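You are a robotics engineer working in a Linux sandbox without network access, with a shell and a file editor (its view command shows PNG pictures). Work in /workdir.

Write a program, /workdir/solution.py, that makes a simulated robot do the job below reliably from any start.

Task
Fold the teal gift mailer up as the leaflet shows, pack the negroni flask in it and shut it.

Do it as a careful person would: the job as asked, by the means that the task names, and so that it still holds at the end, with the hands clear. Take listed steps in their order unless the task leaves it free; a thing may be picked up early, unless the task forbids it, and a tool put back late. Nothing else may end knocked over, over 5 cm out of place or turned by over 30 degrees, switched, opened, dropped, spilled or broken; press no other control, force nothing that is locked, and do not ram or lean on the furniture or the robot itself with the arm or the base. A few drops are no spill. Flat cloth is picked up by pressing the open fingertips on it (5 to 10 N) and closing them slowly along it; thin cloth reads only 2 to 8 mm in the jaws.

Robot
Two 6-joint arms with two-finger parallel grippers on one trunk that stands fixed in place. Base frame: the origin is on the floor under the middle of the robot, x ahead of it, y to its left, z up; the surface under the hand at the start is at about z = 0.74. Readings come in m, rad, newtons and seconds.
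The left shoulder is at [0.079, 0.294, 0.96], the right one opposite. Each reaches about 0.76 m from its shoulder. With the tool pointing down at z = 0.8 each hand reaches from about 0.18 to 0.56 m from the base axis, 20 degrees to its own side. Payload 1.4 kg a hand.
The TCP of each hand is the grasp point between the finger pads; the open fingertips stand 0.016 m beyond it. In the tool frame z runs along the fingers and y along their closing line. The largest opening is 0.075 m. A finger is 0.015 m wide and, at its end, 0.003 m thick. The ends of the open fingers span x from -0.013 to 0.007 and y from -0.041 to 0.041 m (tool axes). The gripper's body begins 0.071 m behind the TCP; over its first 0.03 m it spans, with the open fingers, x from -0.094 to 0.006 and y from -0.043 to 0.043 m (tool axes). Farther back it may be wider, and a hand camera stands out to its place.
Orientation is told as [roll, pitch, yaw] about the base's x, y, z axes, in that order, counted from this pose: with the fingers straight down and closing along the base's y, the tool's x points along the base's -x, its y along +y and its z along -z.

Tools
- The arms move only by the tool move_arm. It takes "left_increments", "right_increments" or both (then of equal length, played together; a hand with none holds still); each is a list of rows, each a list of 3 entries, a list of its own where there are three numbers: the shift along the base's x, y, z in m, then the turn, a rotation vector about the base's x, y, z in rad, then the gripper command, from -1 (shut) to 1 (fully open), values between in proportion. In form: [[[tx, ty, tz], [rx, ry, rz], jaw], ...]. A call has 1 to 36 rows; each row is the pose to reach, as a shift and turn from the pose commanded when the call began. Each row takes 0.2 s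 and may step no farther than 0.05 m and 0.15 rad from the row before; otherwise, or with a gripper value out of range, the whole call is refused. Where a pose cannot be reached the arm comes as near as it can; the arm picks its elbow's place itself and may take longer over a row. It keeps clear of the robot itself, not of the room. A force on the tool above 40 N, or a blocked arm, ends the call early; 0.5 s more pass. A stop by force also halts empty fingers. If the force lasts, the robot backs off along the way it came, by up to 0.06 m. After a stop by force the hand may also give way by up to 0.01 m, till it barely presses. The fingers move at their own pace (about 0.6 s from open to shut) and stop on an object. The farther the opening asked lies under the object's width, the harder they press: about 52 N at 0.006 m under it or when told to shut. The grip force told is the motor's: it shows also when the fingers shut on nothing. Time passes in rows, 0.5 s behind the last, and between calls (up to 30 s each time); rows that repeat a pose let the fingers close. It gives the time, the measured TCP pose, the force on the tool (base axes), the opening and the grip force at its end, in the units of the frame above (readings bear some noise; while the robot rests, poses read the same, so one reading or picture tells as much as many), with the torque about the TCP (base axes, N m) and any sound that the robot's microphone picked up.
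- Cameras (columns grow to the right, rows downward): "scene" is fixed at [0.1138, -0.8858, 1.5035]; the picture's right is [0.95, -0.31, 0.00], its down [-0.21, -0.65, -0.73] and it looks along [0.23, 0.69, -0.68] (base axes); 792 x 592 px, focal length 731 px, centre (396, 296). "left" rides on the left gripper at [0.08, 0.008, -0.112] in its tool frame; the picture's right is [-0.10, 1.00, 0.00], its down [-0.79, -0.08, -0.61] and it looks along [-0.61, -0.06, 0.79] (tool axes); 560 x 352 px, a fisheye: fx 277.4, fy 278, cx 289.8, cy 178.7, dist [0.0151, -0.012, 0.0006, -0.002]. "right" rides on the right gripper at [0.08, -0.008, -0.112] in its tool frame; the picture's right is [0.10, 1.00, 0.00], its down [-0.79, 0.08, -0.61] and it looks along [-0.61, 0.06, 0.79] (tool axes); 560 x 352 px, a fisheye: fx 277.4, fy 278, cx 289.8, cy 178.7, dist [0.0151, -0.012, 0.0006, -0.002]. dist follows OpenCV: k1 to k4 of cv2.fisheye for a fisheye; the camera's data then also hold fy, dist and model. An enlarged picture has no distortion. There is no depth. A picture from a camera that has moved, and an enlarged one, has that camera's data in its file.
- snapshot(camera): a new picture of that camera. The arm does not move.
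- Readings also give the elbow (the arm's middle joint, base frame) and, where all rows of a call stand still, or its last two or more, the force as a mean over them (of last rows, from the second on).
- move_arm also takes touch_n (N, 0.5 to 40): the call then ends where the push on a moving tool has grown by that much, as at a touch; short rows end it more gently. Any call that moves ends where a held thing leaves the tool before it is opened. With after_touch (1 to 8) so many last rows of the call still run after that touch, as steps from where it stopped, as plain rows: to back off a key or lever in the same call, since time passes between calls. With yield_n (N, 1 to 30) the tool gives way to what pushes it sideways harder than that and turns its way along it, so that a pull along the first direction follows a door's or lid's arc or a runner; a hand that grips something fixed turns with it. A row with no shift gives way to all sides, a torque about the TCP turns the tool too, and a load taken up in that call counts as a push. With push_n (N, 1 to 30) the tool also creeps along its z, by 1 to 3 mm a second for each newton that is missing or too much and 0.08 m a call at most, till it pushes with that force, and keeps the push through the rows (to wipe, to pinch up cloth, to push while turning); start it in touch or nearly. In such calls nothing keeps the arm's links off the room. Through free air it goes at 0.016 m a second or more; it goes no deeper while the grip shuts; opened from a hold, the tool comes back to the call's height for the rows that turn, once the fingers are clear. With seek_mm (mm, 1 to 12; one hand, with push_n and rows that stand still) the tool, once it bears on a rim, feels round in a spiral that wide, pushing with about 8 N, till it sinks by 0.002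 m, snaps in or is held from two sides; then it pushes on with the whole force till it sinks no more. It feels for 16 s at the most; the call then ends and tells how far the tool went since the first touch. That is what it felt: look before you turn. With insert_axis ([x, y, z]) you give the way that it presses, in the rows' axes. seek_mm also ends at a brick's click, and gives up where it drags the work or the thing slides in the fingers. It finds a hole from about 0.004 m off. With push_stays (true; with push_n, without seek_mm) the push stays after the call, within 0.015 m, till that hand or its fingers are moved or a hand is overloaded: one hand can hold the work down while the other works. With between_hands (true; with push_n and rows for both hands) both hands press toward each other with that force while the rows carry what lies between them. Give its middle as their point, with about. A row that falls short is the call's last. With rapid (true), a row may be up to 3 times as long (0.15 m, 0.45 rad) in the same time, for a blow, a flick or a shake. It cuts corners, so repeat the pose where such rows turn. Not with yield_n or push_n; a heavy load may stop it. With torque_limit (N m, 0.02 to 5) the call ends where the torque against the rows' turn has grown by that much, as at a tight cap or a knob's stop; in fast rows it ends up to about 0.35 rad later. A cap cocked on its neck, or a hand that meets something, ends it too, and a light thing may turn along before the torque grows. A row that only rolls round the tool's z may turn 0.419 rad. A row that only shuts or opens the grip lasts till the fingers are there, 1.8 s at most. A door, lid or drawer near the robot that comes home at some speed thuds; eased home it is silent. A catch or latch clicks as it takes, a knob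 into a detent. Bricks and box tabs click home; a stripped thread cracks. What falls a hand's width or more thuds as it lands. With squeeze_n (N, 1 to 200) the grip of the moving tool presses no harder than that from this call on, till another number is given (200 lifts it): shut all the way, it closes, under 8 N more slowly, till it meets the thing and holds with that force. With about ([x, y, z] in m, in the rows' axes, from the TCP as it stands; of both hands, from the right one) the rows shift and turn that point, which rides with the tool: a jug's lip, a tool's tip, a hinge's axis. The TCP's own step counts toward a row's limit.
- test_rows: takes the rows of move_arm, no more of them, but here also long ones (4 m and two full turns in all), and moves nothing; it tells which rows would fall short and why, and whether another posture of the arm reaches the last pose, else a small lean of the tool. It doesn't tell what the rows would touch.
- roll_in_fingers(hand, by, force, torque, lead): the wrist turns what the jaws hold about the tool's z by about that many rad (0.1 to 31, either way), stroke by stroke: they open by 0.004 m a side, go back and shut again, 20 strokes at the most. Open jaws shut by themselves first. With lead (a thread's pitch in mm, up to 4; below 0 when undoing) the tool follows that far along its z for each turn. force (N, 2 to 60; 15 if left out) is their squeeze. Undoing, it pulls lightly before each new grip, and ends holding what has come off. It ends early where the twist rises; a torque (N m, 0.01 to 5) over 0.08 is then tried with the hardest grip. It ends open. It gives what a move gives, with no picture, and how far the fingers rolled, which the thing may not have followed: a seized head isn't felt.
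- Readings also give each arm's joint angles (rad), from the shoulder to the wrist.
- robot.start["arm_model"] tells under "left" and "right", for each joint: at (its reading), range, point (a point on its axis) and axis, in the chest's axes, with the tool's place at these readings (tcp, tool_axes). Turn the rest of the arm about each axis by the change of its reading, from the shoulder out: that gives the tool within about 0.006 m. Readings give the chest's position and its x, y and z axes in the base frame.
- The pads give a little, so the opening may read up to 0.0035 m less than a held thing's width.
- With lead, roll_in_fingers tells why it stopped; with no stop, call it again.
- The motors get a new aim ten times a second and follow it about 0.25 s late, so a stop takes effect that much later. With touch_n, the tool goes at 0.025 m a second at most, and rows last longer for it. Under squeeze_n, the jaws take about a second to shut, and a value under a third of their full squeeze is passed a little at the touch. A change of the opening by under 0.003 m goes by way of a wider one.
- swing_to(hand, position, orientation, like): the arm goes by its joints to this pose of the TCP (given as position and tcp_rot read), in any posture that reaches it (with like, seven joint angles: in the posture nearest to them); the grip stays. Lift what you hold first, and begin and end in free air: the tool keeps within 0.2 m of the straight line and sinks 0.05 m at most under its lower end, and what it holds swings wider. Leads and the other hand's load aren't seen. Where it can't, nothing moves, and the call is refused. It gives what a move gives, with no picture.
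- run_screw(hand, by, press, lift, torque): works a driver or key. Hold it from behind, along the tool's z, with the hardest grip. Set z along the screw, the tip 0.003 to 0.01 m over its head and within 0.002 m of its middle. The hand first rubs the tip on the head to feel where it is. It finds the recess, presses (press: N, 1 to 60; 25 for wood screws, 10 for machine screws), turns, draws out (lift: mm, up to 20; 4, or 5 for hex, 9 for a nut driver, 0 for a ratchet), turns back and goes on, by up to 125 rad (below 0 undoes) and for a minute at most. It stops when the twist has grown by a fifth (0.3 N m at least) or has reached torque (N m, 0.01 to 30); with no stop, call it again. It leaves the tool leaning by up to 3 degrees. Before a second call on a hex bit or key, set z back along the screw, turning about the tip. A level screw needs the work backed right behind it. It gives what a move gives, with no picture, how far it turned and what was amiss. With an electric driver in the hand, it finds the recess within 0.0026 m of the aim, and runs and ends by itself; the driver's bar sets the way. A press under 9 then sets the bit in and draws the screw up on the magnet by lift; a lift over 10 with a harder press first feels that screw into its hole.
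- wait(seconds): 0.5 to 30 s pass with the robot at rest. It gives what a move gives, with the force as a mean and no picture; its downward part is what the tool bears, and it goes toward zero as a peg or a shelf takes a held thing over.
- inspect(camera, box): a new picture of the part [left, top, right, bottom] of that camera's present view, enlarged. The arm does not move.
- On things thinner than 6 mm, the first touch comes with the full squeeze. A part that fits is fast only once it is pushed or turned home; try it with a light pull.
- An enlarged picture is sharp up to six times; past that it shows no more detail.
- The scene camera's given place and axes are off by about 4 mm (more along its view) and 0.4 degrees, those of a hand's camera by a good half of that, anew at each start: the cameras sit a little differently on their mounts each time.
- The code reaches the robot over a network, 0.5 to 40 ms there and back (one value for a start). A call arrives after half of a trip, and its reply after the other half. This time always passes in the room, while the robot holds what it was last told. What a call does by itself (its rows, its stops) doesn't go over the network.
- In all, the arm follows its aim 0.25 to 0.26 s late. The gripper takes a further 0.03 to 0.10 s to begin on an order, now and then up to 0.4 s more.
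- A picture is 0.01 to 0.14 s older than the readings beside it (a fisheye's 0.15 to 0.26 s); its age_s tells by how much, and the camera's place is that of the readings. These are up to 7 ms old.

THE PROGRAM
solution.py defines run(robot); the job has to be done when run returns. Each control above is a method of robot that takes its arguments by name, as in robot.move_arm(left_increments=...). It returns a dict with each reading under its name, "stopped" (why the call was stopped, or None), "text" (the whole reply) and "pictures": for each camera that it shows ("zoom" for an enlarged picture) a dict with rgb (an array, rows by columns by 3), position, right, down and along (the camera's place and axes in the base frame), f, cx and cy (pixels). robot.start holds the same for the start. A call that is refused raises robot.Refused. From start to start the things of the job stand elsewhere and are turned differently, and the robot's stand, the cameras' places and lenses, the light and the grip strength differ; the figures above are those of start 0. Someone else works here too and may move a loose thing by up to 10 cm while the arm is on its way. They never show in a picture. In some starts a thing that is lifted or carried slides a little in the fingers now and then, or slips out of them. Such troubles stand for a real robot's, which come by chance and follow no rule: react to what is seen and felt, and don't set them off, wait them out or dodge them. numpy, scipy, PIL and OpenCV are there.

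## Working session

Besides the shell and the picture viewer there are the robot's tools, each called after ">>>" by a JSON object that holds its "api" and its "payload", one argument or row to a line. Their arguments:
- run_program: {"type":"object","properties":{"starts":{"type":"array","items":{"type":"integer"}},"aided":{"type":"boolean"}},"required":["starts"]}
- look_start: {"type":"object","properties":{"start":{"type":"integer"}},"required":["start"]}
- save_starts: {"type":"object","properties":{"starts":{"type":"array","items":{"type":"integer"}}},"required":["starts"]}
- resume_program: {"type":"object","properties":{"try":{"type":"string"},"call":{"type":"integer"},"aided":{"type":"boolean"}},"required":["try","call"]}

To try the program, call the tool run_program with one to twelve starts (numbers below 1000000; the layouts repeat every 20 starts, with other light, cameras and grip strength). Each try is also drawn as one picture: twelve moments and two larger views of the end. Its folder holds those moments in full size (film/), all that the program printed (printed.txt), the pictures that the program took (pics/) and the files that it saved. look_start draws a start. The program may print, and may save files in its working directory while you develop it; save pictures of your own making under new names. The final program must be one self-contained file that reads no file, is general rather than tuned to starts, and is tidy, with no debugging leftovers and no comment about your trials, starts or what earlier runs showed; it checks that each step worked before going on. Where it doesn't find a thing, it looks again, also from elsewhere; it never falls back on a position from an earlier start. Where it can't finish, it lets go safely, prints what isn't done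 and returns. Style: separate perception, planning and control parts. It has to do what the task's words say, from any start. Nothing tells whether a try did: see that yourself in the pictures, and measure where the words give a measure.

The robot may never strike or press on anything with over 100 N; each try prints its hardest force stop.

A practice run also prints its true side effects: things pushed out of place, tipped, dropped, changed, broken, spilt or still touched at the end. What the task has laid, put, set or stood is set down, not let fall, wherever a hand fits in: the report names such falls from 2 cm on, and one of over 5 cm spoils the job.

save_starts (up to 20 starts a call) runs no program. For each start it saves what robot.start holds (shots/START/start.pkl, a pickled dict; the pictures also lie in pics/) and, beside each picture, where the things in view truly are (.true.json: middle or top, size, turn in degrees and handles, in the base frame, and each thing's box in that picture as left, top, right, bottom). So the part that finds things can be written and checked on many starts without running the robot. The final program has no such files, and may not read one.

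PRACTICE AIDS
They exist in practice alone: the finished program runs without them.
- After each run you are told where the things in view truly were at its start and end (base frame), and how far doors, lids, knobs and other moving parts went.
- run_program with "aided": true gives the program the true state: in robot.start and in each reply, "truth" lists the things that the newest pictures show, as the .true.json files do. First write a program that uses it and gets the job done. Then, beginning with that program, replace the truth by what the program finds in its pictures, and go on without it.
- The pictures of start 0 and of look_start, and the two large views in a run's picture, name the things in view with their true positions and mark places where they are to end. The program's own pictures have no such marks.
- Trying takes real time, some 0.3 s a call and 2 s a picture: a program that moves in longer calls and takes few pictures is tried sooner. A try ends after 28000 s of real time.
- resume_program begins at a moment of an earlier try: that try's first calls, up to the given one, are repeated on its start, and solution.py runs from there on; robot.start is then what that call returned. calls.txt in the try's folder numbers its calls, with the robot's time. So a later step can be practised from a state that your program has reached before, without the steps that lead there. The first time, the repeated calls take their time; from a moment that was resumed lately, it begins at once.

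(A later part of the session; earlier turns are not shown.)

```bash
cd /workdir; ls runs | tail -15; for k in 22 23; do echo "=== $k"; tail -40 runs/086_start$k/dev.txt | cut -c1-220; tail -5 runs/086_start$k/printed.txt | cut -c1-250; done
```

```text
084_start6
084_start7
085_start0
086_start22
086_start23
086_start24
086_start25
086_start26
086_start27
086_start28
086_start32
086_start34
086_start36
086_start38
086_start39
=== 22
## 136 fit (382,64,-2.1) front=70 Lfear=16 a=0.82 2s
##   true (12,-2,-0.1) Rwing=1.3 Lwing=1.3
137 travel  l[-71,120,94] e[-1,0,-1] F[1,-1,1] o0.0 r[36,-4,11] e[-2,1,-1] F[-3,-3,2] o0.0 |  (370,66,-2.0) 
138 hold>feel_down  r[39,-7,9] e[1,-2,2] F[-5,-5,5] o0.0 |  (371,68,-2.0) 
139 hold>feel_down  r[40,-6,8] e[2,-1,4] F[-4,-3,7] o0.0 |  (371,68,-2.0) 
140 hold>bear  r[37,-6,5] e[-3,0,-3] F[-1,-5,18] o0.0 |  (371,68,-2.0) 
141 travel  l[-93,27,29] e[-9,7,-4] F[-1,1,2] o0.0 |  (371,68,-2.0) 
142 push  l[-64,16,49] e[3,-4,6] F[-3,1,-4] o0.0 | front=83 (371,68,-2.0) 
143 push  l[-52,18,44] e[-2,-2,-1] F[-9,1,5] o0.0 | front=98 (371,68,-2.0) 
144 push  l[-47,22,32] e[-12,2,-9] F[-13,2,9] o0.0 |  (376,70,-5.0) 
145 push  l[-36,27,25] e[-11,7,-10] F[-14,4,8] o0.0 |  (386,73,-9.0) 
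146 bear  l[-38,32,19] e[-2,6,-6] F[-7,-0,3] o0.0 | front=96 (386,73,-9.0) 
149 crease_front  l[-71,108,100] e[4,-2,5] F[-0,-1,-3] o0.0 | front=72 (386,74,-9.0) 
150 lift  r[40,-8,92] e[0,-2,-1] F[-1,0,-1] o0.0 |  (377,72,-8.0) 
151 survey>swing>swing  l[-81,140,134] e[-1,-0,-1] F[-2,-0,-1] o74.5 r[-81,140,136] e[-1,-0,1] F[2,2,-0] o74.5 |  (377,72,-8.0) 
## 153 fit (387,70,-8.1) front=70 Lfear=16 a=0.84 2s
##   true (10,-2,-0.1) 
154 carry>swing>swing  l[-83,29,79] e[-0,1,-1] F[0,0,2] o35.7 r[-71,255,151] e[-1,-0,1] F[3,2,1] o74.5 |  (377,72,-8.0) 
155 carry  l[-61,26,22] e[1,-2,-0] F[-1,1,0] o2.1 |  (377,72,-7.0) 
156 carry  l[-78,25,80] e[3,-3,-1] F[0,1,-2] o30.1 |  (372,51,0.0) 
157 carry>survey>swing>swing  l[-79,139,136] e[1,-1,1] F[1,-0,-1] o75.0 r[-80,140,136] e[0,-0,1] F[-2,-3,-0] o74.5 |  (372,51,0.0) 
## 159 fit (383,49,0.3) front=71 Lfear=18 a=0.87 1s
##   true (11,-2,0.3) 
160 travel  l[-70,119,93] e[-0,-1,-2] F[-2,0,1] o0.0 r[33,-6,13] e[-5,-1,1] F[-4,-3,1] o0.0 |  (372,51,0.0) 
161 hold>feel_down  r[36,-7,9] e[-2,-2,2] F[-2,-2,2] o0.0 |  (372,51,0.0) 
162 hold>feel_down  r[36,-8,9] e[-2,-3,5] F[-5,-3,6] o0.0 |  (373,51,0.0) 
163 hold>bear  r[33,-8,6] e[-3,0,-3] F[-2,-7,19] o0.0 |  (373,51,0.0) 
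164 travel  l[-90,26,28] e[-6,6,-5] F[1,2,2] o0.0 |  (373,51,0.0) 
165 push  l[-64,16,46] e[3,-4,2] F[-1,0,-3] o0.0 | front=81 (373,51,0.0) 
166 push  l[-53,17,44] e[-3,-3,-1] F[-5,1,2] o0.0 | front=97 (373,51,0.0) 
167 push  l[-44,22,35] e[-9,2,-6] F[-12,1,7] o0.0 | front=101 (378,55,-3.0) 
168 push  l[-34,26,26] e[-9,6,-8] F[-15,4,8] o0.0 | front=104 Louter=-2.3 (388,59,-7.0) 
169 bear  l[-37,29,20] e[-3,4,-6] F[-6,-1,3] o0.0 | front=98 Louter=-0.0 (388,59,-7.0) 
172 crease_front  l[-71,109,98] e[4,-1,3] F[-1,-1,-3] o0.0 | front=72 (388,59,-7.0) 
173 lift  r[39,-9,93] e[3,-1,-1] F[0,0,-2] o0.0 |  (380,57,-6.0) 
174 survey>swing>swing  l[-79,139,135] e[1,-1,-0] F[-2,-0,-1] o75.0 r[-81,139,135] e[-1,-1,0] F[3,1,0] o75.0 |  (380,57,-6.0) 
## 176 fit (391,55,-6.3) front=70 Lfear=16 a=0.83 2s
##   true (11,-2,-0.3) Lwing=1.2
## FAIL 176 crease_front the card does not stay folded
#### STOPPED 5 crease the front wall the card does not stay folded
=== 23
106 push  l[-51,19,45] e[-1,-1,-0] F[-5,2,2] o0.0 | front=97 (373,53,4.0) 
107 push  l[-45,24,33] e[-10,4,-8] F[-12,2,7] o0.0 |  (377,55,2.0) 
108 push  l[-36,29,22] e[-11,9,-12] F[-16,4,8] o0.0 |  (385,60,-2.0) 
109 bear  l[-39,39,13] e[-3,10,-9] F[-3,-2,2] o0.0 | front=93 (385,60,-2.0) 
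112 crease_front  l[-70,107,96] e[5,-3,1] F[1,0,-2] o0.0 | front=74 (385,60,-2.0) 
113 lift  r[41,-7,93] e[3,-2,-0] F[0,0,-2] o0.0 |  (379,59,-2.0) 
114 survey>swing>swing  l[-81,140,135] e[-1,0,-0] F[-2,0,-1] o75.1 r[-81,141,134] e[-1,1,-1] F[2,2,-0] o74.8 |  (379,59,-2.0) 
## 116 fit (378,61,-1.9) front=72 Lfear=22 a=0.86 1s
##   true (-1,2,0.1) Rwing=1.2
117 travel  l[-71,120,92] e[-1,0,-3] F[-2,-1,1] o0.0 r[38,-5,13] e[-0,0,1] F[-3,-2,1] o0.0 |  (379,59,-2.0) 
118 hold>feel_down  r[38,-6,8] e[0,-1,1] F[1,-1,8] o0.0 |  (379,59,-2.0) 
119 hold>bear  r[35,-6,5] e[-3,0,-4] F[3,-5,20] o0.0 |  (379,59,-2.0) 
120 travel  l[-89,24,29] e[-5,4,-5] F[0,1,2] o0.0 |  (379,59,-2.0) 
121 push  l[-65,16,45] e[2,-4,2] F[-2,-0,-3] o0.0 | front=80 (379,59,-2.0) 
122 push  l[-51,18,45] e[-1,-2,-1] F[-3,0,3] o0.0 | front=97 (379,59,-2.0) 
123 push  l[-49,19,32] e[-14,-1,-9] F[-12,2,9] o0.0 | front=101 (379,59,-2.0) 
124 push  l[-39,25,23] e[-14,5,-11] F[-14,3,9] o0.0 |  (389,63,-6.0) 
125 bear  l[-42,33,16] e[-3,8,-8] F[-5,-1,1] o0.0 | front=96 (389,64,-6.0) 
128 crease_front  l[-71,110,96] e[4,0,1] F[0,-0,-2] o0.0 | front=74 (389,64,-6.0) 
129 lift  r[41,-8,95] e[2,-2,2] F[0,0,-2] o0.0 |  (382,63,-6.0) 
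130 survey>swing>swing  l[-79,141,134] e[1,1,-1] F[-4,0,-0] o75.1 r[-79,140,135] e[1,-0,-0] F[3,3,-0] o74.5 |  (382,63,-6.0) 
## 132 fit (382,64,-6.0) front=72 Lfear=18 Lwing=-3.9 Rwing=-3.1 a=0.84 2s
##   true (-0,1,0.0) Lwing=1.2 Rwing=1.1 Rbear=1.1
133 travel  l[-71,120,94] e[-1,-0,-1] F[-1,-1,1] o0.0 r[36,-3,12] e[-2,2,-0] F[-4,-3,2] o0.0 |  (382,63,-6.0) 
134 hold>feel_down  r[38,-6,9] e[0,-1,2] F[-0,0,2] o0.0 |  (382,63,-6.0) 
135 hold>feel_down  r[39,-7,8] e[1,-2,4] F[-2,-3,7] o0.0 |  (382,63,-6.0) 
136 hold>bear  r[36,-7,5] e[-3,-0,-3] F[-1,-6,19] o0.0 |  (382,63,-6.0) 
137 travel  l[-94,24,30] e[-9,4,-4] F[1,1,2] o0.0 |  (382,63,-6.0) 
138 push  l[-65,19,46] e[2,-1,3] F[-2,-0,-1] o0.0 | front=79 (382,63,-6.0) 
139 push  l[-51,19,46] e[-1,-1,1] F[-4,2,2] o0.0 | front=97 (382,63,-6.0) 
140 push  l[-49,22,33] e[-14,2,-8] F[-13,3,7] o0.0 | front=100 (382,63,-6.0) 
141 push  l[-41,24,24] e[-17,4,-11] F[-15,5,8] o0.0 | Lfear=19 (390,66,-9.0) 
142 bear  l[-45,31,17] e[-4,7,-7] F[-5,1,2] o0.0 | front=97 (390,66,-9.0) 
145 crease_front  l[-72,110,96] e[3,0,1] F[0,-1,-2] o0.0 | front=74 (390,67,-9.0) 
146 lift  r[42,-10,95] e[2,-3,2] F[0,-0,-3] o0.0 |  (386,65,-9.0) 
147 survey>swing>swing  l[-80,140,135] e[-0,-0,0] F[-2,0,-0] o75.1 r[-79,139,136] e[1,-1,1] F[2,2,0] o74.5 |  (386,65,-9.0) 
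## 149 fit (385,68,-9.0) front=73 Lfear=18 a=0.89 2s
##   true (-1,3,0.0) Lwing=1.2 Rwing=1.1
## FAIL 149 crease_front the card does not stay folded
#### STOPPED 5 crease the front wall the card does not stay folded
```

```bash
cd /workdir; cat src/70_job.py
```

```text
class Job:
    """The steps of the leaflet, each looked at afterwards and repeated if it did not take."""

    TRIES = 4
    SET_TIME = 4

    def __init__(self, robot):
        self.robot = robot
        self.arms = {s: ArmModel(robot.start, s) for s in SIDES}
        self.motion = Motion(robot, self.arms)
        self.servos = self.motion.servos
        self.calibration = Calibration(self.arms, robot.start["pictures"]["scene"])
        self.mailer, self.flask, self.table = Mailer(FLAT_PLACE), None, None
        self.site, self.packed = np.zeros(3), False

    def steps(self):
        return ([("find the blank", self.meet_blank, ()), ("move the flask aside", self.park_flask, ()),
                 ("pull the blank into reach", self.bring_blank, ()), ("measure the arms", self.calibrate, ()),
                 ("raise the front wall", self.raise_wall, ("front",)),
                 ("crease the front wall", self.crease_front, ()),
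                 ("raise the back wall", self.raise_wall, ("back",))]
                + [(f"fold the {NAME[s]} ears in", self.fold_ears, (s,)) for s in SIDES]
                + [(f"roll the {NAME[s]} wall over", self.roll_side, (s,)) for s in SIDES]
                + [("pack the flask", self.pack_flask, ())]
                + [(f"fold the lid's {NAME[s]} wing", self.fold_wing, (s,)) for s in (RIGHT, LEFT)]
                + [("fold the tuck flap", self.fold_flap, ()), ("shut the lid", self.shut_lid, ())])

    # ---- moves in the mailer's frame ----

    def placed(self, ways):
        return {s: [goal.moved(self.mailer.frame) for goal in aims] for s, aims in ways.items()}

    def go(self, ways, *speeds, **options):
        self.motion.path(self.placed(ways), *speeds, **options)

    def travel(self, ways):
        self.go(ways, 0.13, 0.7)

    def push(self, ways, most=10):
        self.motion.follow(self.placed(ways), most)

    def swing(self, goals):
        self.motion.swing({s: goal.moved(self.mailer.frame) for s, goal in goals.items()})

    def off_by(self, side, goal):
        """How far (mm) the fingertips are from an aim, in its own terms."""
        return ((inv(self.mailer.frame) @ self.servos[side].tip()) - goal.tip)[:3, 3] * (1, side, 1) / MM

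    def lift(self, side, height=85):
        now = self.servos[side].aim()
        self.motion.path({side: [Aim(shift(0, 0, z * MM) @ now.tip, now.opening) for z in (6, height)]}, 0.12)

    def hold(self, side, newtons, pull=0):
        """Press down on what lies under the fingertips, pulling it toward the robot."""
        self.motion.feel_down([side])
        self.motion.bear({side: self.mailer.frame[:3, :3] @ (-pull, 0, -newtons)})

    def check_pinch(self, side):
        if not 0.001 < self.servos[side].read_opening < 0.0045:
            raise Failed("the fingers missed the card")

    def let_set(self):
        self.robot.wait(seconds=self.SET_TIME)

    def retreat(self):
        """Set down what is held, let go, and draw each hand back."""
        for servo in self.servos.values():
            servo.relax()
        with suppress(Failed):
            if self.holds_flask():
                self.set_flask_down(FULL_OPENING)
        for side, servo in self.servos.items():
            tip, opening = servo.tip(), min(max(servo.read_opening + 0.012, servo.opening), FULL_OPENING)
            rise = max(0, TABLE_Z + 0.11 - tip[2, 3])
            for back in (-0.05 * tip[:3, 2], np.array([0.01, side * 0.02, 0.04])):
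                way = [shift(*step) @ tip for step in ((0, 0, 0), back, (*back[:2], max(back[2], rise)))]
                with suppress(Failed):
                    self.motion.path({side: [Aim(spot, opening) for spot in way]}, squeeze_n=200)
                    break

    # ---- looking ----

    def sight(self, view):
        hands = [part for s, servo in self.servos.items()
                 for name, part in hand_solids(servo.tip(), servo.read_opening).items()
                 if s != view.side or name not in ("camera", "bracket", "motor")]
        return Sight(view, self.calibration.camera(view), hands)

    def look(self, *sides):
        return [self.sight(view) for view in self.motion.look(*sides)]

    def survey(self, guesses=(), doubtful=(), sides=SIDES):
        """Look at the mailer and take over its place and its folds."""
        guesses = [self.mailer, *guesses]
        for rise in (0, 0.025, 0.05):
            self.swing({s: lookout(s, self.packed).moved(shift(0, 0, rise)) for s in sides})
            sights = self.look(*sides)
            if rise and self.mailer.folds["back"] < 20:
                place = find_blank(sights)
                guesses += [] if place is None else [Mailer(place, self.mailer.folds)]
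            mailer, agreement = MailerFit(sights).find(guesses, doubtful)
            if agreement > 0.6:
                self.mailer = mailer
                return sights
            doubtful = CREASES
        raise Failed("the mailer cannot be made out")

    def fold(self, action, wanted, least, doubtful=None, sprung=(), leniency=1.5, heard=False):
        """Do an action until the creases stand at the least angles, less the leniency for each repeat.

        It should give the wanted angles; sprung lists others that it may leave.
        With heard, a click must have come as well.
        """
        for repeat in range(self.TRIES):
            before = self.mailer
            try:
                action()
            except Failed:
                self.retreat()
            self.survey([*map(self.mailer.folded, (wanted, *sprung)), before], doubtful or list(wanted))
            folded = all(self.mailer.folds[crease] >= angle - leniency * repeat for crease, angle in least.items())
            if folded and (self.motion.clicks or not heard):
                return
        raise Failed("the card does not stay folded")

    # ---- getting ready ----

    def sight_blank(self, sights):
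        """Hand the views of the flat blank to the calibration."""
        for sight in sights:
            if not self.calibration.add(sight.view):
                place = find_blank([sight])
                if place is not None:
                    self.calibration.add(sight.view, place)

    def meet_blank(self):
        sights = [self.sight(self.motion.view(s, self.robot.start)) for s in (0, *SIDES)]
        for y in (0.0, -0.1, 0.1, None):
            place = find_blank(sights)
            if place is not None:
                break
            if y is None:
                raise Failed("no flat blank is in sight")
            self.mailer = Mailer((FLAT_PLACE[0], y, 0))
            self.swing({s: lookout(s).moved(shift(0, 0, 0.06)) for s in SIDES})
            sights = self.look(0, *SIDES)
        self.calibration.new_place(place)
        self.sight_blank(sights)
        self.calibration.solve()
        self.mailer = Mailer((np.clip(place[0] + 0.03, 0.33, 0.39), np.clip(place[1], -0.08, 0.08), 0))
        for key in ((0, 100, 130, (0, -5, 10)), (-10, 105, 90, (60, -10, 20))):
            self.swing({s: aim(s, *key, 75) for s in SIDES})
            sights += self.look(*SIDES)
            self.sight_blank(sights[-2:])
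            self.calibration.solve()
        self.mailer = Mailer(self.calibration.places[-1])
        self.seek_flask(sights)
        self.table = Table([sight.from_camera(self.calibration.camera(sight.view))
                            for sight in sights if sight.view.side], self.mailer, self.flask)

    def bring_blank(self):
        for attempt in range(self.TRIES + 2):
            middle = on_table((max(self.mailer.place[0], 0.37), max(self.mailer.place[1], -0.05), 0))
            self.motion.swing({s: lookout(s).moved(middle) for s in SIDES})
            sights = self.look(*SIDES)
            place = find_blank(sights)
            if place is None:
                place = find_blank(sights + self.look(0))
            if place is None:
                raise Failed("the blank is out of sight")
            self.mailer = Mailer(MailerFit(sights).find([Mailer(place)], ())[0].place)
            if self.lies_at(FLAT_PLACE, 0.8 + 0.15 * attempt):
                return
            try:
                self.drag_blank()
            except Failed:
                self.retreat()
        raise Failed("the blank does not follow the fingers")

    def drag_blank(self):
        """Slide the blank along under two fingertips."""
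        start = self.mailer.place
        most = np.array([0.1, 0.25, 0.9])
        end = start + np.clip(wrap(FLAT_PLACE + self.site - start), -most, most)
        touches, frames = plan_drag(start, end)
        self.swing({s: touches[s].moved(shift(0, 0, 0.035)) for s in SIDES})
        self.go({s: [touches[s]] for s in SIDES})
        self.motion.feel_down(SIDES)
        self.motion.bear({s: (0, 0, -8) for s in SIDES})
        for frame in frames[1:]:
            self.motion.slide({s: frame @ touches[s].tip for s in SIDES}, 8, 0.0045 if frame is frames[-1] else 0.02)
        self.motion.bear({s: (0, 0, -3) for s in SIDES})
        self.motion.path({s: [Aim(shift(0, 0, z) @ self.servos[s].tip()) for z in (0.008, 0.05)] for s in SIDES})
        self.mailer = Mailer(end)

    def calibrate(self):
        middle = on_table(FLAT_PLACE + 0.4 * self.site)
        for _ in range(self.TRIES):
            self.calibration.new_place(self.mailer.place)
            self.sight_blank(self.look(0, *SIDES))
            for left, right in zip(calibration_aims(LEFT), calibration_aims(RIGHT)):
                self.motion.swing({LEFT: left.moved(middle), RIGHT: right.moved(middle)})
                self.sight_blank(self.look(*SIDES))
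            agreeing = self.calibration.solve()
            self.survey()
            if agreeing >= 11:
                return
        raise Failed("the views of the blank disagree")

    # ---- the flask ----

    @staticmethod
    def spot_flask(sights):
        return next((flask for flask in map(find_flask, sights) if flask is not None), None)

    def seek_flask(self, sights):
        """Look over the table until the flask is found; the views are added to the sights."""
        for x, y, yaw in ((0.4, 0.28, 0), (0.48, 0.15, -10), (0.3, 0.3, -20), (0.36, 0.15, 30)):
            self.motion.swing({LEFT: aim(LEFT, 0, 0, 215, (yaw, -20, 0), 75).moved(on_table((x, y, 0))),
                               RIGHT: lookout(RIGHT, True).moved(on_table(FLAT_PLACE * (1, -1, 0)))})
            sights += self.look(0, LEFT)
            self.flask = self.spot_flask(sights[::-1])
            if self.flask is not None:
                return
        raise Failed("the flask is out of sight")

    def coax_flask(self):
        """Slide the flask into reach under a fingertip."""
        over, way = plan_coaxing(self.arms[LEFT], self.flask)
        self.motion.swing({LEFT: over.moved(shift(0, 0, 0.04))})
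        self.motion.path({LEFT: [over]})
        self.motion.feel_down([LEFT])
        self.motion.bear({LEFT: (0, 0, -6)})
        self.motion.slide({LEFT: shift(*way) @ self.servos[LEFT].tip()}, 6, 0.02)
        self.servos[LEFT].relax()
        self.lift(LEFT, 40)
        self.flask = shift(*way) @ self.flask

    def holds_flask(self):
        return self.servos[LEFT].opening == 0 and abs(self.servos[LEFT].read_opening - FLASK_WIDTH) < 0.006

    def take_flask(self, plan):
        """Look at the flask from above it until it is where it was thought to be, then grip it."""
        for _ in range(2 * self.TRIES):
            if self.flask is None:
                self.seek_flask([])
            planned = plan(self.flask)
            if planned is None:
                self.coax_flask()
                continue
            thought = self.flask @ planned[0]
            self.motion.swing({LEFT: flask_hover(thought)})
            self.flask = self.spot_flask(self.look(LEFT))
            planned = None if self.flask is None else plan(self.flask)
            if planned is not None:
                moved = gap(self.flask @ planned[0], thought)
                if np.linalg.norm(moved[:3]) < 0.02 and np.linalg.norm(moved[3:]) < 0.4:
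                    break
        else:
            raise Failed("the flask cannot be gripped")
        take, self.flask = self.flask @ planned[0], None
        self.motion.path({LEFT: [Aim(shift(0, 0, 0.035) @ take, FULL_OPENING)]}, 0.12)
        self.motion.follow({LEFT: [Aim(shift(0, 0, 0.01) @ take, FULL_OPENING)]}, 4)
        if self.servos[LEFT].miss()[2] > 0.006:
            raise Failed("a finger met the flask")
        self.motion.path({LEFT: [Aim(take, FULL_OPENING), Aim(take)]}, 0.04, squeeze_n=200)
        if not self.holds_flask():
            raise Failed("the fingers missed the flask")
        return planned

    def set_flask_down(self, opening):
        self.motion.feel_down([LEFT], 0.004, 6, 30, carrying=True)
        self.servos[LEFT].relax()
        end = shift(0, 0, 0.001) @ self.servos[LEFT].tip()
        self.motion.path({LEFT: [Aim(shift(0, 0, z) @ end, opening) for z in (0, 0, 0.04)]})
        return end

    def park_flask(self):
        self.site, spots = plan_site(self.table, self.arms[LEFT].points[0])
        enough = min(0.022, *(flask_room(spot, self.site, self.table) for spot in spots)) - 0.012
        for _ in range(self.TRIES + 2):
            if self.flask is not None and flask_room(self.flask, self.site, self.table) > enough:
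                return
            try:
                _, way = self.take_flask(lambda flask: plan_parking(self.arms[LEFT], flask, spots))
                self.motion.path({LEFT: way}, 0.1, carrying=True)
                self.motion.path({LEFT: [flask_hover(self.set_flask_down(FULL_OPENING))]}, 0.12)
                self.flask = self.spot_flask(self.look(LEFT))
            except Failed:
                self.retreat()
        raise Failed("the flask stays in the way")

    def flask_inside(self, sights):
        floor = self.mailer.frame @ shift(0, 0, THICK)
        for sight in sights:
            flask = find_flask(sight, floor, (0.075, 0.11))
            if flask is not None:
                ends = apply(inv(floor) @ flask, [(FLASK_FOOT, 0, 0), (FLASK_CAP, 0, 0)])
                return (np.abs(ends[:, :2]) < (0.04, 0.09)).all()
        return False

    def pack_flask(self):
        self.carry(LID_PLACE, 90)
        for _ in range(self.TRIES):
            self.swing({s: aside(s) for s in SIDES})
            try:
                self.lay_flask_in(*self.take_flask(lambda flask: plan_packing(self.arms[LEFT], flask, self.mailer)))
                inside = self.flask_inside(self.look(LEFT))
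                self.travel({LEFT: [aim(LEFT, -70, 110, 125, (60, -10, 10), 75)]})
            except Failed:
                inside = False
                self.retreat()
            self.packed = self.flask_inside(self.survey()) or inside
            if self.packed:
                return
        raise Failed("the flask is not in the mailer")

    def lay_flask_in(self, grip, low, high):
        """Carry the flask low to the mailer, see that it still sits right in the fingers, and set it in."""
< truncated lines 320-322 >
...ailed("the flask has slipped out")
        ground = self.servos[LEFT].tip() @ inv(grip)
        held = find_flask(self.look(LEFT)[0], ground, (0.13, 0.06))
        if held is not None and abs((inv(ground) @ held)[0, 3]) > 0.014:
            self.motion.path({LEFT: low[::-1]}, 0.1, carrying=True)
            raise Failed("the flask has slid in the fingers")
        self.motion.path({LEFT: high}, 0.13, carrying=True)
        self.set_flask_down(0.066)
        self.travel({LEFT: [aim(LEFT, -8, 0, 80, (90, -7, 5), 66), aim(LEFT, -16, 30, 100, (90, -7, 0), 75)]})

    # ---- the tray ----

    def carry(self, place, angle):
        """Move the mailer by its front wall, and leave that wall at an angle."""
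        for _ in range(self.TRIES):
            now, before = np.clip(self.mailer.folds["front"], 65, 90), self.mailer
            try:
                self.swing({LEFT: front_grip(now, 85, 36), RIGHT: aside(RIGHT)})
                self.go({LEFT: [front_grip(now, 24, opening) for opening in (36, 0, 0)]}, 0.1)
                self.check_pinch(LEFT)
                self.mailer = Mailer(place + self.site, {**before.folds, "front": angle})
                self.go({LEFT: [front_grip(angle, *key) for key in ((24, 0, 1.5), (24, 0), (24, 30), (85, 30))]})
            except Failed:
                self.retreat()
            self.survey([before], ["front"])
            if self.lies_at(place):
                return
        raise Failed("the mailer cannot be moved")

    def lies_at(self, place, slack=1.0):
        return (np.abs(self.mailer.place - place - self.site) / slack < (0.012, 0.018, 7 * DEG)).all()

    def pry(self, side, at, top):
        """Push a pad on the end of a flat panel and lever it up; gives the table's felt height."""
        for _ in range(3):
            self.go({side: [at(0, 10, 25), at(0, 4, 6)]})
            self.motion.feel_down([side], newtons=7)
            table = self.off_by(side, at(0, 3, 0))[2]
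            self.go({side: [at(0, -4, table - 1, 6)] + [at(0, -4, table - 1.5, 12)] * 2}, 0.04)
            self.go({side: [at(angle, -4, table, 12) for angle in (1, 2, *np.linspace(0, top, 5)[1:])]}, 0.04)
            if self.off_by(side, at(top, -4, table))[1] > -6:
                return table
            self.go({side: [at(top, 6, table + 2), at(top - 4, 16, table)]}, 0.06)
        raise Failed("the card's edge slips off the pad")

    def raise_wall(self, wall):
        ear = (wall + " ear", LEFT)

        def action():
            stroke, at = WallStroke(wall, self.mailer, WALL_PLACE + self.site), pry_ear(wall)
            self.travel({LEFT: [at(0, 10, 45)], RIGHT: over_floor(RIGHT, *stroke.HOLD[wall])})
            self.hold(RIGHT, 19)
            if self.mailer.folds[ear] < 9:
                table = self.pry(LEFT, at, 38)
                self.robot.wait(seconds=1.5)
                self.go({LEFT: [at(38, 6, table + 2), at(34, 16, table)]}, 0.06)
            self.go({LEFT: [under_ear(wall, 64, 14), under_ear(wall, 58, 4)]}, 0.06)
            self.go({LEFT: stroke.fork()}, 0.04)
            self.go({LEFT: [stroke.clamp()] * 2})
            self.check_pinch(LEFT)
            self.lift(RIGHT, 75)
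            self.swing({RIGHT: aside(RIGHT)})
            self.go({LEFT: stroke.rise()}, 0.05, 0.5)
            self.let_set()
            self.go({LEFT: stroke.ease()}, 0.05, 0.5)
            self.mailer = Mailer(stroke.place, self.mailer.folds)
            self.travel({LEFT: [aim(LEFT, TOWARD[wall] * 30 - 20, 205, 110, (0, -5, 25), 26)]})

        self.fold(action, {wall: 65 if wall == "front" else 78}, {wall: 50 if wall == "front" else 66}, [wall, ear])

    def crease_front(self):
        """Bend the front wall far over, so that it stays upright."""
        def action():
            if not self.lies_at(WALL_PLACE):
                self.carry(WALL_PLACE, 72)
            self.travel({LEFT: [aim(LEFT, -70, 120, 95, (90, -15, 30))],
                         RIGHT: over_floor(RIGHT, 38, -5, (90, 1, 35))})
            self.hold(RIGHT, 13, 4)
            self.travel({LEFT: [aim(LEFT, -92, 30, 65, (90, -20, 35)), front_push(52, 44, 4)]})
            self.push({LEFT: [front_push(angle, 44, newtons=newtons)
                              for angle, newtons in ((78, 0), (100, 3), (120, 6), (136, 8))]}, 6)
            self.motion.bear({LEFT: self.mailer.frame[:3, :3] @ (12, 0, -17)})
            self.let_set()
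            self.let_set()
            self.go({LEFT: [front_push(angle, 42, 5) for angle in (135, 115, 95, 75)]
                     + [aim(LEFT, -75, 110, 95, (90, -15, 30))]})
            self.lift(RIGHT)

        self.fold(action, {"front": 85}, {"front": 81}, ["front"] + [("front ear", s) for s in SIDES])

    def fold_ears(self, side):
        ears = {wall: (wall + " ear", side) for wall in ("back", "front")}

        def action():
            self.carry(EAR_PLACE[side], 78)
            self.go({-side: over_floor(-side, -39, 47, (90, 0, 31))}, 0.1)
            self.hold(-side, 15)
            for wall, ear in ears.items():
                if self.mailer.folds[ear] < 58:
                    come, around, leave = ear_ways(side, wall)
                    self.travel({side: come})
                    self.push({side: around})
                    self.let_set()
                    self.travel({side: leave})
            self.lift(-side)

        self.fold(action, dict.fromkeys(ears.values(), 73), dict.fromkeys(ears.values(), 58))

    def roll_side(self, side):
        """Raise a side wall, roll it over the ears and latch its tabs in the floor."""
        outer, top, inner = (("outer", side), ("top", side), ("inner", side))
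        loose = self.mailer.folds["outer", -side] < 80

        def action():
            self.carry(ROLL_PLACE[side], 90)
            if self.mailer.folds[outer] > 8:
                self.survey(doubtful=[top, inner])
            self.motion.clicks = 0
            if self.mailer.folds[outer] > 78:
                self.travel({side: [roll_pinch(side, z, 38) for z in (90, 40)]})
            else:
                self.roll_over(side, loose)
            if not loose:
                self.let_go(-side)
            self.pinch_side(side)
            self.latch_side(side)
            self.let_go(-side)
            above, near, on = (aim(side, -18, 88, z, (0, -22, 5)) for z in (85, 60, 57))
            self.go({side: [above, near] + [on.pressing(10)] * 8 + [above]})

        square = dict.fromkeys(("front", "back", ("front ear", side), ("back ear", side), outer), 89)
        self.fold(action, {**square, top: 86, inner: 93}, {outer: 80}, ["back", "front", outer],
                  [{outer: 50, top: 42, inner: 62}, {outer: 45, top: 26, inner: 6}], heard=True)

    def let_go(self, side):
        now = self.servos[side].aim()
        if now.tip[2, 3] < TABLE_Z + 0.06:
            opening = 0.04 if self.servos[side].read_opening > 0.001 else 0
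            above = shift(-0.015, side * 0.015, TABLE_Z + 0.09 - now.tip[2, 3])
            self.motion.path({side: [Aim(step @ now.tip, opening) for step in (shift(0, 0, 0.002), above)]}, 0.1)

    def prop(self, side, wall, angle, upright):
        self.let_go(side)
        self.go({side: [ear_prop(side, wall, angle, *key) for key in ((40, 45), (40,), (0,), (0,))]}, 0.1)
        self.check_pinch(side)
        self.go({side: [ear_prop(side, wall, part).pressing(8) for part in np.linspace(angle + 1, upright, 4)]})

    def roll_over(self, side, loose):
        """Loose walls are set upright on the way, or their ears would stand too high."""
        self.travel({side: [aim(side, -25, 200, 110, (0, -16, 15), 30)],
                     -side: over_floor(-side, -17, 50, (0, -23, 15))})
        self.hold(-side, 17)
        for _ in range(self.TRIES):
            start, bend = self.mailer.folds["outer", side], self.mailer.bend(side)
            if start + bend > 14:
                break
            self.pry_side_up(side)
        else:
            raise Failed("the side wall stays flat")
        come, raising = (reroll_ways if bend > 88 else roll_ways)(side, start)
        self.go({side: come}, 0.1)
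        self.push({side: raising})
        if loose:
            self.prop(-side, "front", 79, 97)
            self.prop(-side, "back", 74, 92)
        self.push({side: [roll_push(side, 90, *key) for key in ((130, 34, 3, 40), (148, 34, 3, 32))]}, 12)

    def pry_side_up(self, side):
        top, inner, at = ("top", side), ("inner", side), pry_side(side)
        self.travel({side: [at(0, 10, 40)]})
        table = self.pry(side, at, 40)
        self.go({side: [at(bend, -4, table, newtons) for bend, newtons in ((52, 8), (64, 6), (74, 4))]}, 0.04)
        self.robot.wait(seconds=2)
        self.go({side: [at(60, -4, 0), at(45, -2, 0), at(35, 20, 0)]})
        self.survey([self.mailer.folded({top: 15, inner: 15})], [top], [side])

    def pinch_side(self, side):
        self.push({side: [roll_pinch(side, 20, 32), roll_pinch(side, 10, 38)]}, 6)
        for openings in ((26, 14, 0, 0), (14, 0, 0), (14, 0, 0)):
            self.go({side: [roll_pinch(side, 10, opening) for opening in openings]}, 0.03)
            if 0.006 < self.servos[side].read_opening < 0.0105:
                return
        raise Failed("the side wall does not close over the ears")

    def latch_side(self, side):
        """Wipe down the pinched wall until its tabs click."""
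        for squeeze in (8, 11, 13):
            self.go({side: [roll_pinch(side, 10, 0)] * 5}, squeeze_n=squeeze)
            self.go({side: [roll_pinch(side, z, 0).pressing(share * squeeze)
                            for z, share in ((8, 1), (6, 1.75), (5, 2), (5, 2))]}, 0.01)
            if self.motion.clicks:
                break
            self.go({side: [roll_pinch(side, z, 13) for z in (6, 6, 6, 10)]}, 0.02, squeeze_n=200)
            self.go({side: [roll_pinch(side, 10, 0)] * 2})
        self.go({side: [roll_pinch(side, 4, 0).pressing(10)] * 5}, squeeze_n=4)
        self.go({side: [aim(side, u, 89.8, z, (0, -22, 0), opening)
                        for u, z, opening in ((-18, 6, 16), (-18, 9, 60), (-35, 90, 60))]}, squeeze_n=200)

    # ---- the lid ----

    def fold_wing(self, side):
        """Pinch a wing and bend it so far that it stays square to the lid."""
        def action():
            if not self.lies_at(LID_PLACE):
                self.carry(LID_PLACE, 90)
            start = np.clip(self.mailer.folds["wing", side], 0, 85)
            self.travel({side: [aim(side, -25, 150, 170, (90, -8, 35), 60), wing_pinch(side, start, 60, 20, 20)],
                         -side: [aim(-side, -55, 135, 80, (15, -12, 35)), wing_stop(-side, 112, 40)]})
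            self.go({side: [wing_pinch(side, start, opening) for opening in (60, 0, 0)],
                     -side: [wing_stop(-side)]}, 0.1)
            self.check_pinch(side)
            angles, place = np.linspace(start, 150, 11)[1:], LID_PLACE + self.site
            self.go(wing_turn(side, self.mailer, place, zip(angles, np.linspace(0, 1.3, 10).clip(0, 1))))
            self.let_set()
            self.go(wing_turn(side, self.mailer, place, ((140, 0.5), (130, 0), (108, 0), (90, 0))))
            self.go({side: [wing_pinch(side, 90, 30), wing_pinch(side, 90, 30, 0, 50)],
                     -side: [wing_stop(-side), aim(-side, -55, 135, 80, (15, -12, 35))]})
            self.travel({side: [aim(side, -55, 130, 175, (0, -22, 10), 30)]})

        self.fold(action, {("wing", side): 87}, {("wing", side): 81})

    def fold_flap(self):
        def action():
            if not self.lies_at(LID_PLACE):
                self.carry(LID_PLACE, 90)
            start = np.clip(self.mailer.folds["flap"], 0, 60)
            self.travel({LEFT: [aim(LEFT, -30, 120, 215, (60, -12, 25), 60), flap_pinch(start, start - 1, 60, off=40)],
                         RIGHT: over_right_wall()})
            self.hold(RIGHT, 12)
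            self.go({LEFT: [flap_pinch(start, start - 3, *key) for key in ((60,), (0,), (0, 8))]}, 0.1)
            self.check_pinch(LEFT)
            self.go({LEFT: [flap_pinch(angle, angle + lid - 3, 0, 9, lid=lid)
                            for angle, lid in np.linspace((start, -3), (88, -10), 5)[1:]]})
            for angle, pitch, opening, lid in ((102, 68, 12, -10), (116, 64, 16, -8), (132, 64, 20, -5)):
                self.go({LEFT: [flap_pinch(angle, pitch, opening, 8, before=4, lid=lid)]})
            self.let_set()
            self.go({LEFT: [flap_pinch(100, 66, 24, before=8, lid=0), flap_pinch(70, 66, 34, lid=0),
                            flap_pinch(70, 58, 34, off=40, lid=0)]})
            self.travel({LEFT: [aim(LEFT, -55, 110, 200, (60, -25, 25), 34)], RIGHT: over_right_wall()[::-1]})

        self.fold(action, {"flap": 66}, {"flap": 57}, sprung=[{"flap": 42}])

    def shut_lid(self):
        """Lower the lid, squeeze the flap in behind the front wall and press the lid home."""
        def action():
            if not self.lies_at(LID_PLACE) and self.mailer.folds["lid"] < 10:
                self.carry(LID_PLACE, 90)
            start, flap = min(self.mailer.folds["lid"] - 6, 40), self.mailer.folds["flap"]
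            self.travel({LEFT: [aim(LEFT, -40, 100, 230, (70, -15, 30), 72), lid_push(start, -60, 0, 75, 14),
                                lid_push(start, 16, -5, 75, 10)], RIGHT: over_right_wall()})
            self.hold(RIGHT, 19)
            try:
                self.push({LEFT: [lid_push(*key) for key in ((5, 17, -8), (20, 17, -12), (35, 19, -16), (47, 24, -18))
                                  if key[0] > start]}, 6)
                self.go({LEFT: [lid_corner(47, flap)]})
                self.push({LEFT: [lid_corner(*key) for key in (
                    (47, 75), (47, 95), (47, 110), (48, 116), (50, 116), (53, 116), (58, 116), (63, 114),
                    (69, 111), (75, 107, 28), (79, 100, 21))]}, 7)
                self.push({LEFT: [lid_push(82, 25, 28, 46), lid_push(85, 22, 14, 60), lid_push(88, 22, 10),
                                  lid_push(90, 22, 10).pressing(10)]}, 7)
            except Failed:
                self.servos[LEFT].relax()
                self.lift(LEFT, 125)
                raise
            self.let_set()
            self.go({LEFT: [lid_push(90, 22, 10, off=10), lid_push(90, 22, 10, off=90)]})
            self.lift(RIGHT, 60)

        self.fold(action, {"back": 91, "lid": 91, "flap": 88}, {"lid": 85, "flap": 80}, leniency=0)


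def run(robot):
    job = Job(robot)
    steps = job.steps()
    for index, (_, step, arguments) in enumerate(steps):
        try:
            step(*arguments)
        except (Failed, robot.Refused) as trouble:
            print(f"Stopped: {trouble}. Not done: {'; '.join(name for name, _, _ in steps[index:])}.")
            try:
                job.retreat()
            except (Failed, robot.Refused):
                print("The hands could not be drawn back.")
            return
    print("The mailer is folded, packed and shut.")
```

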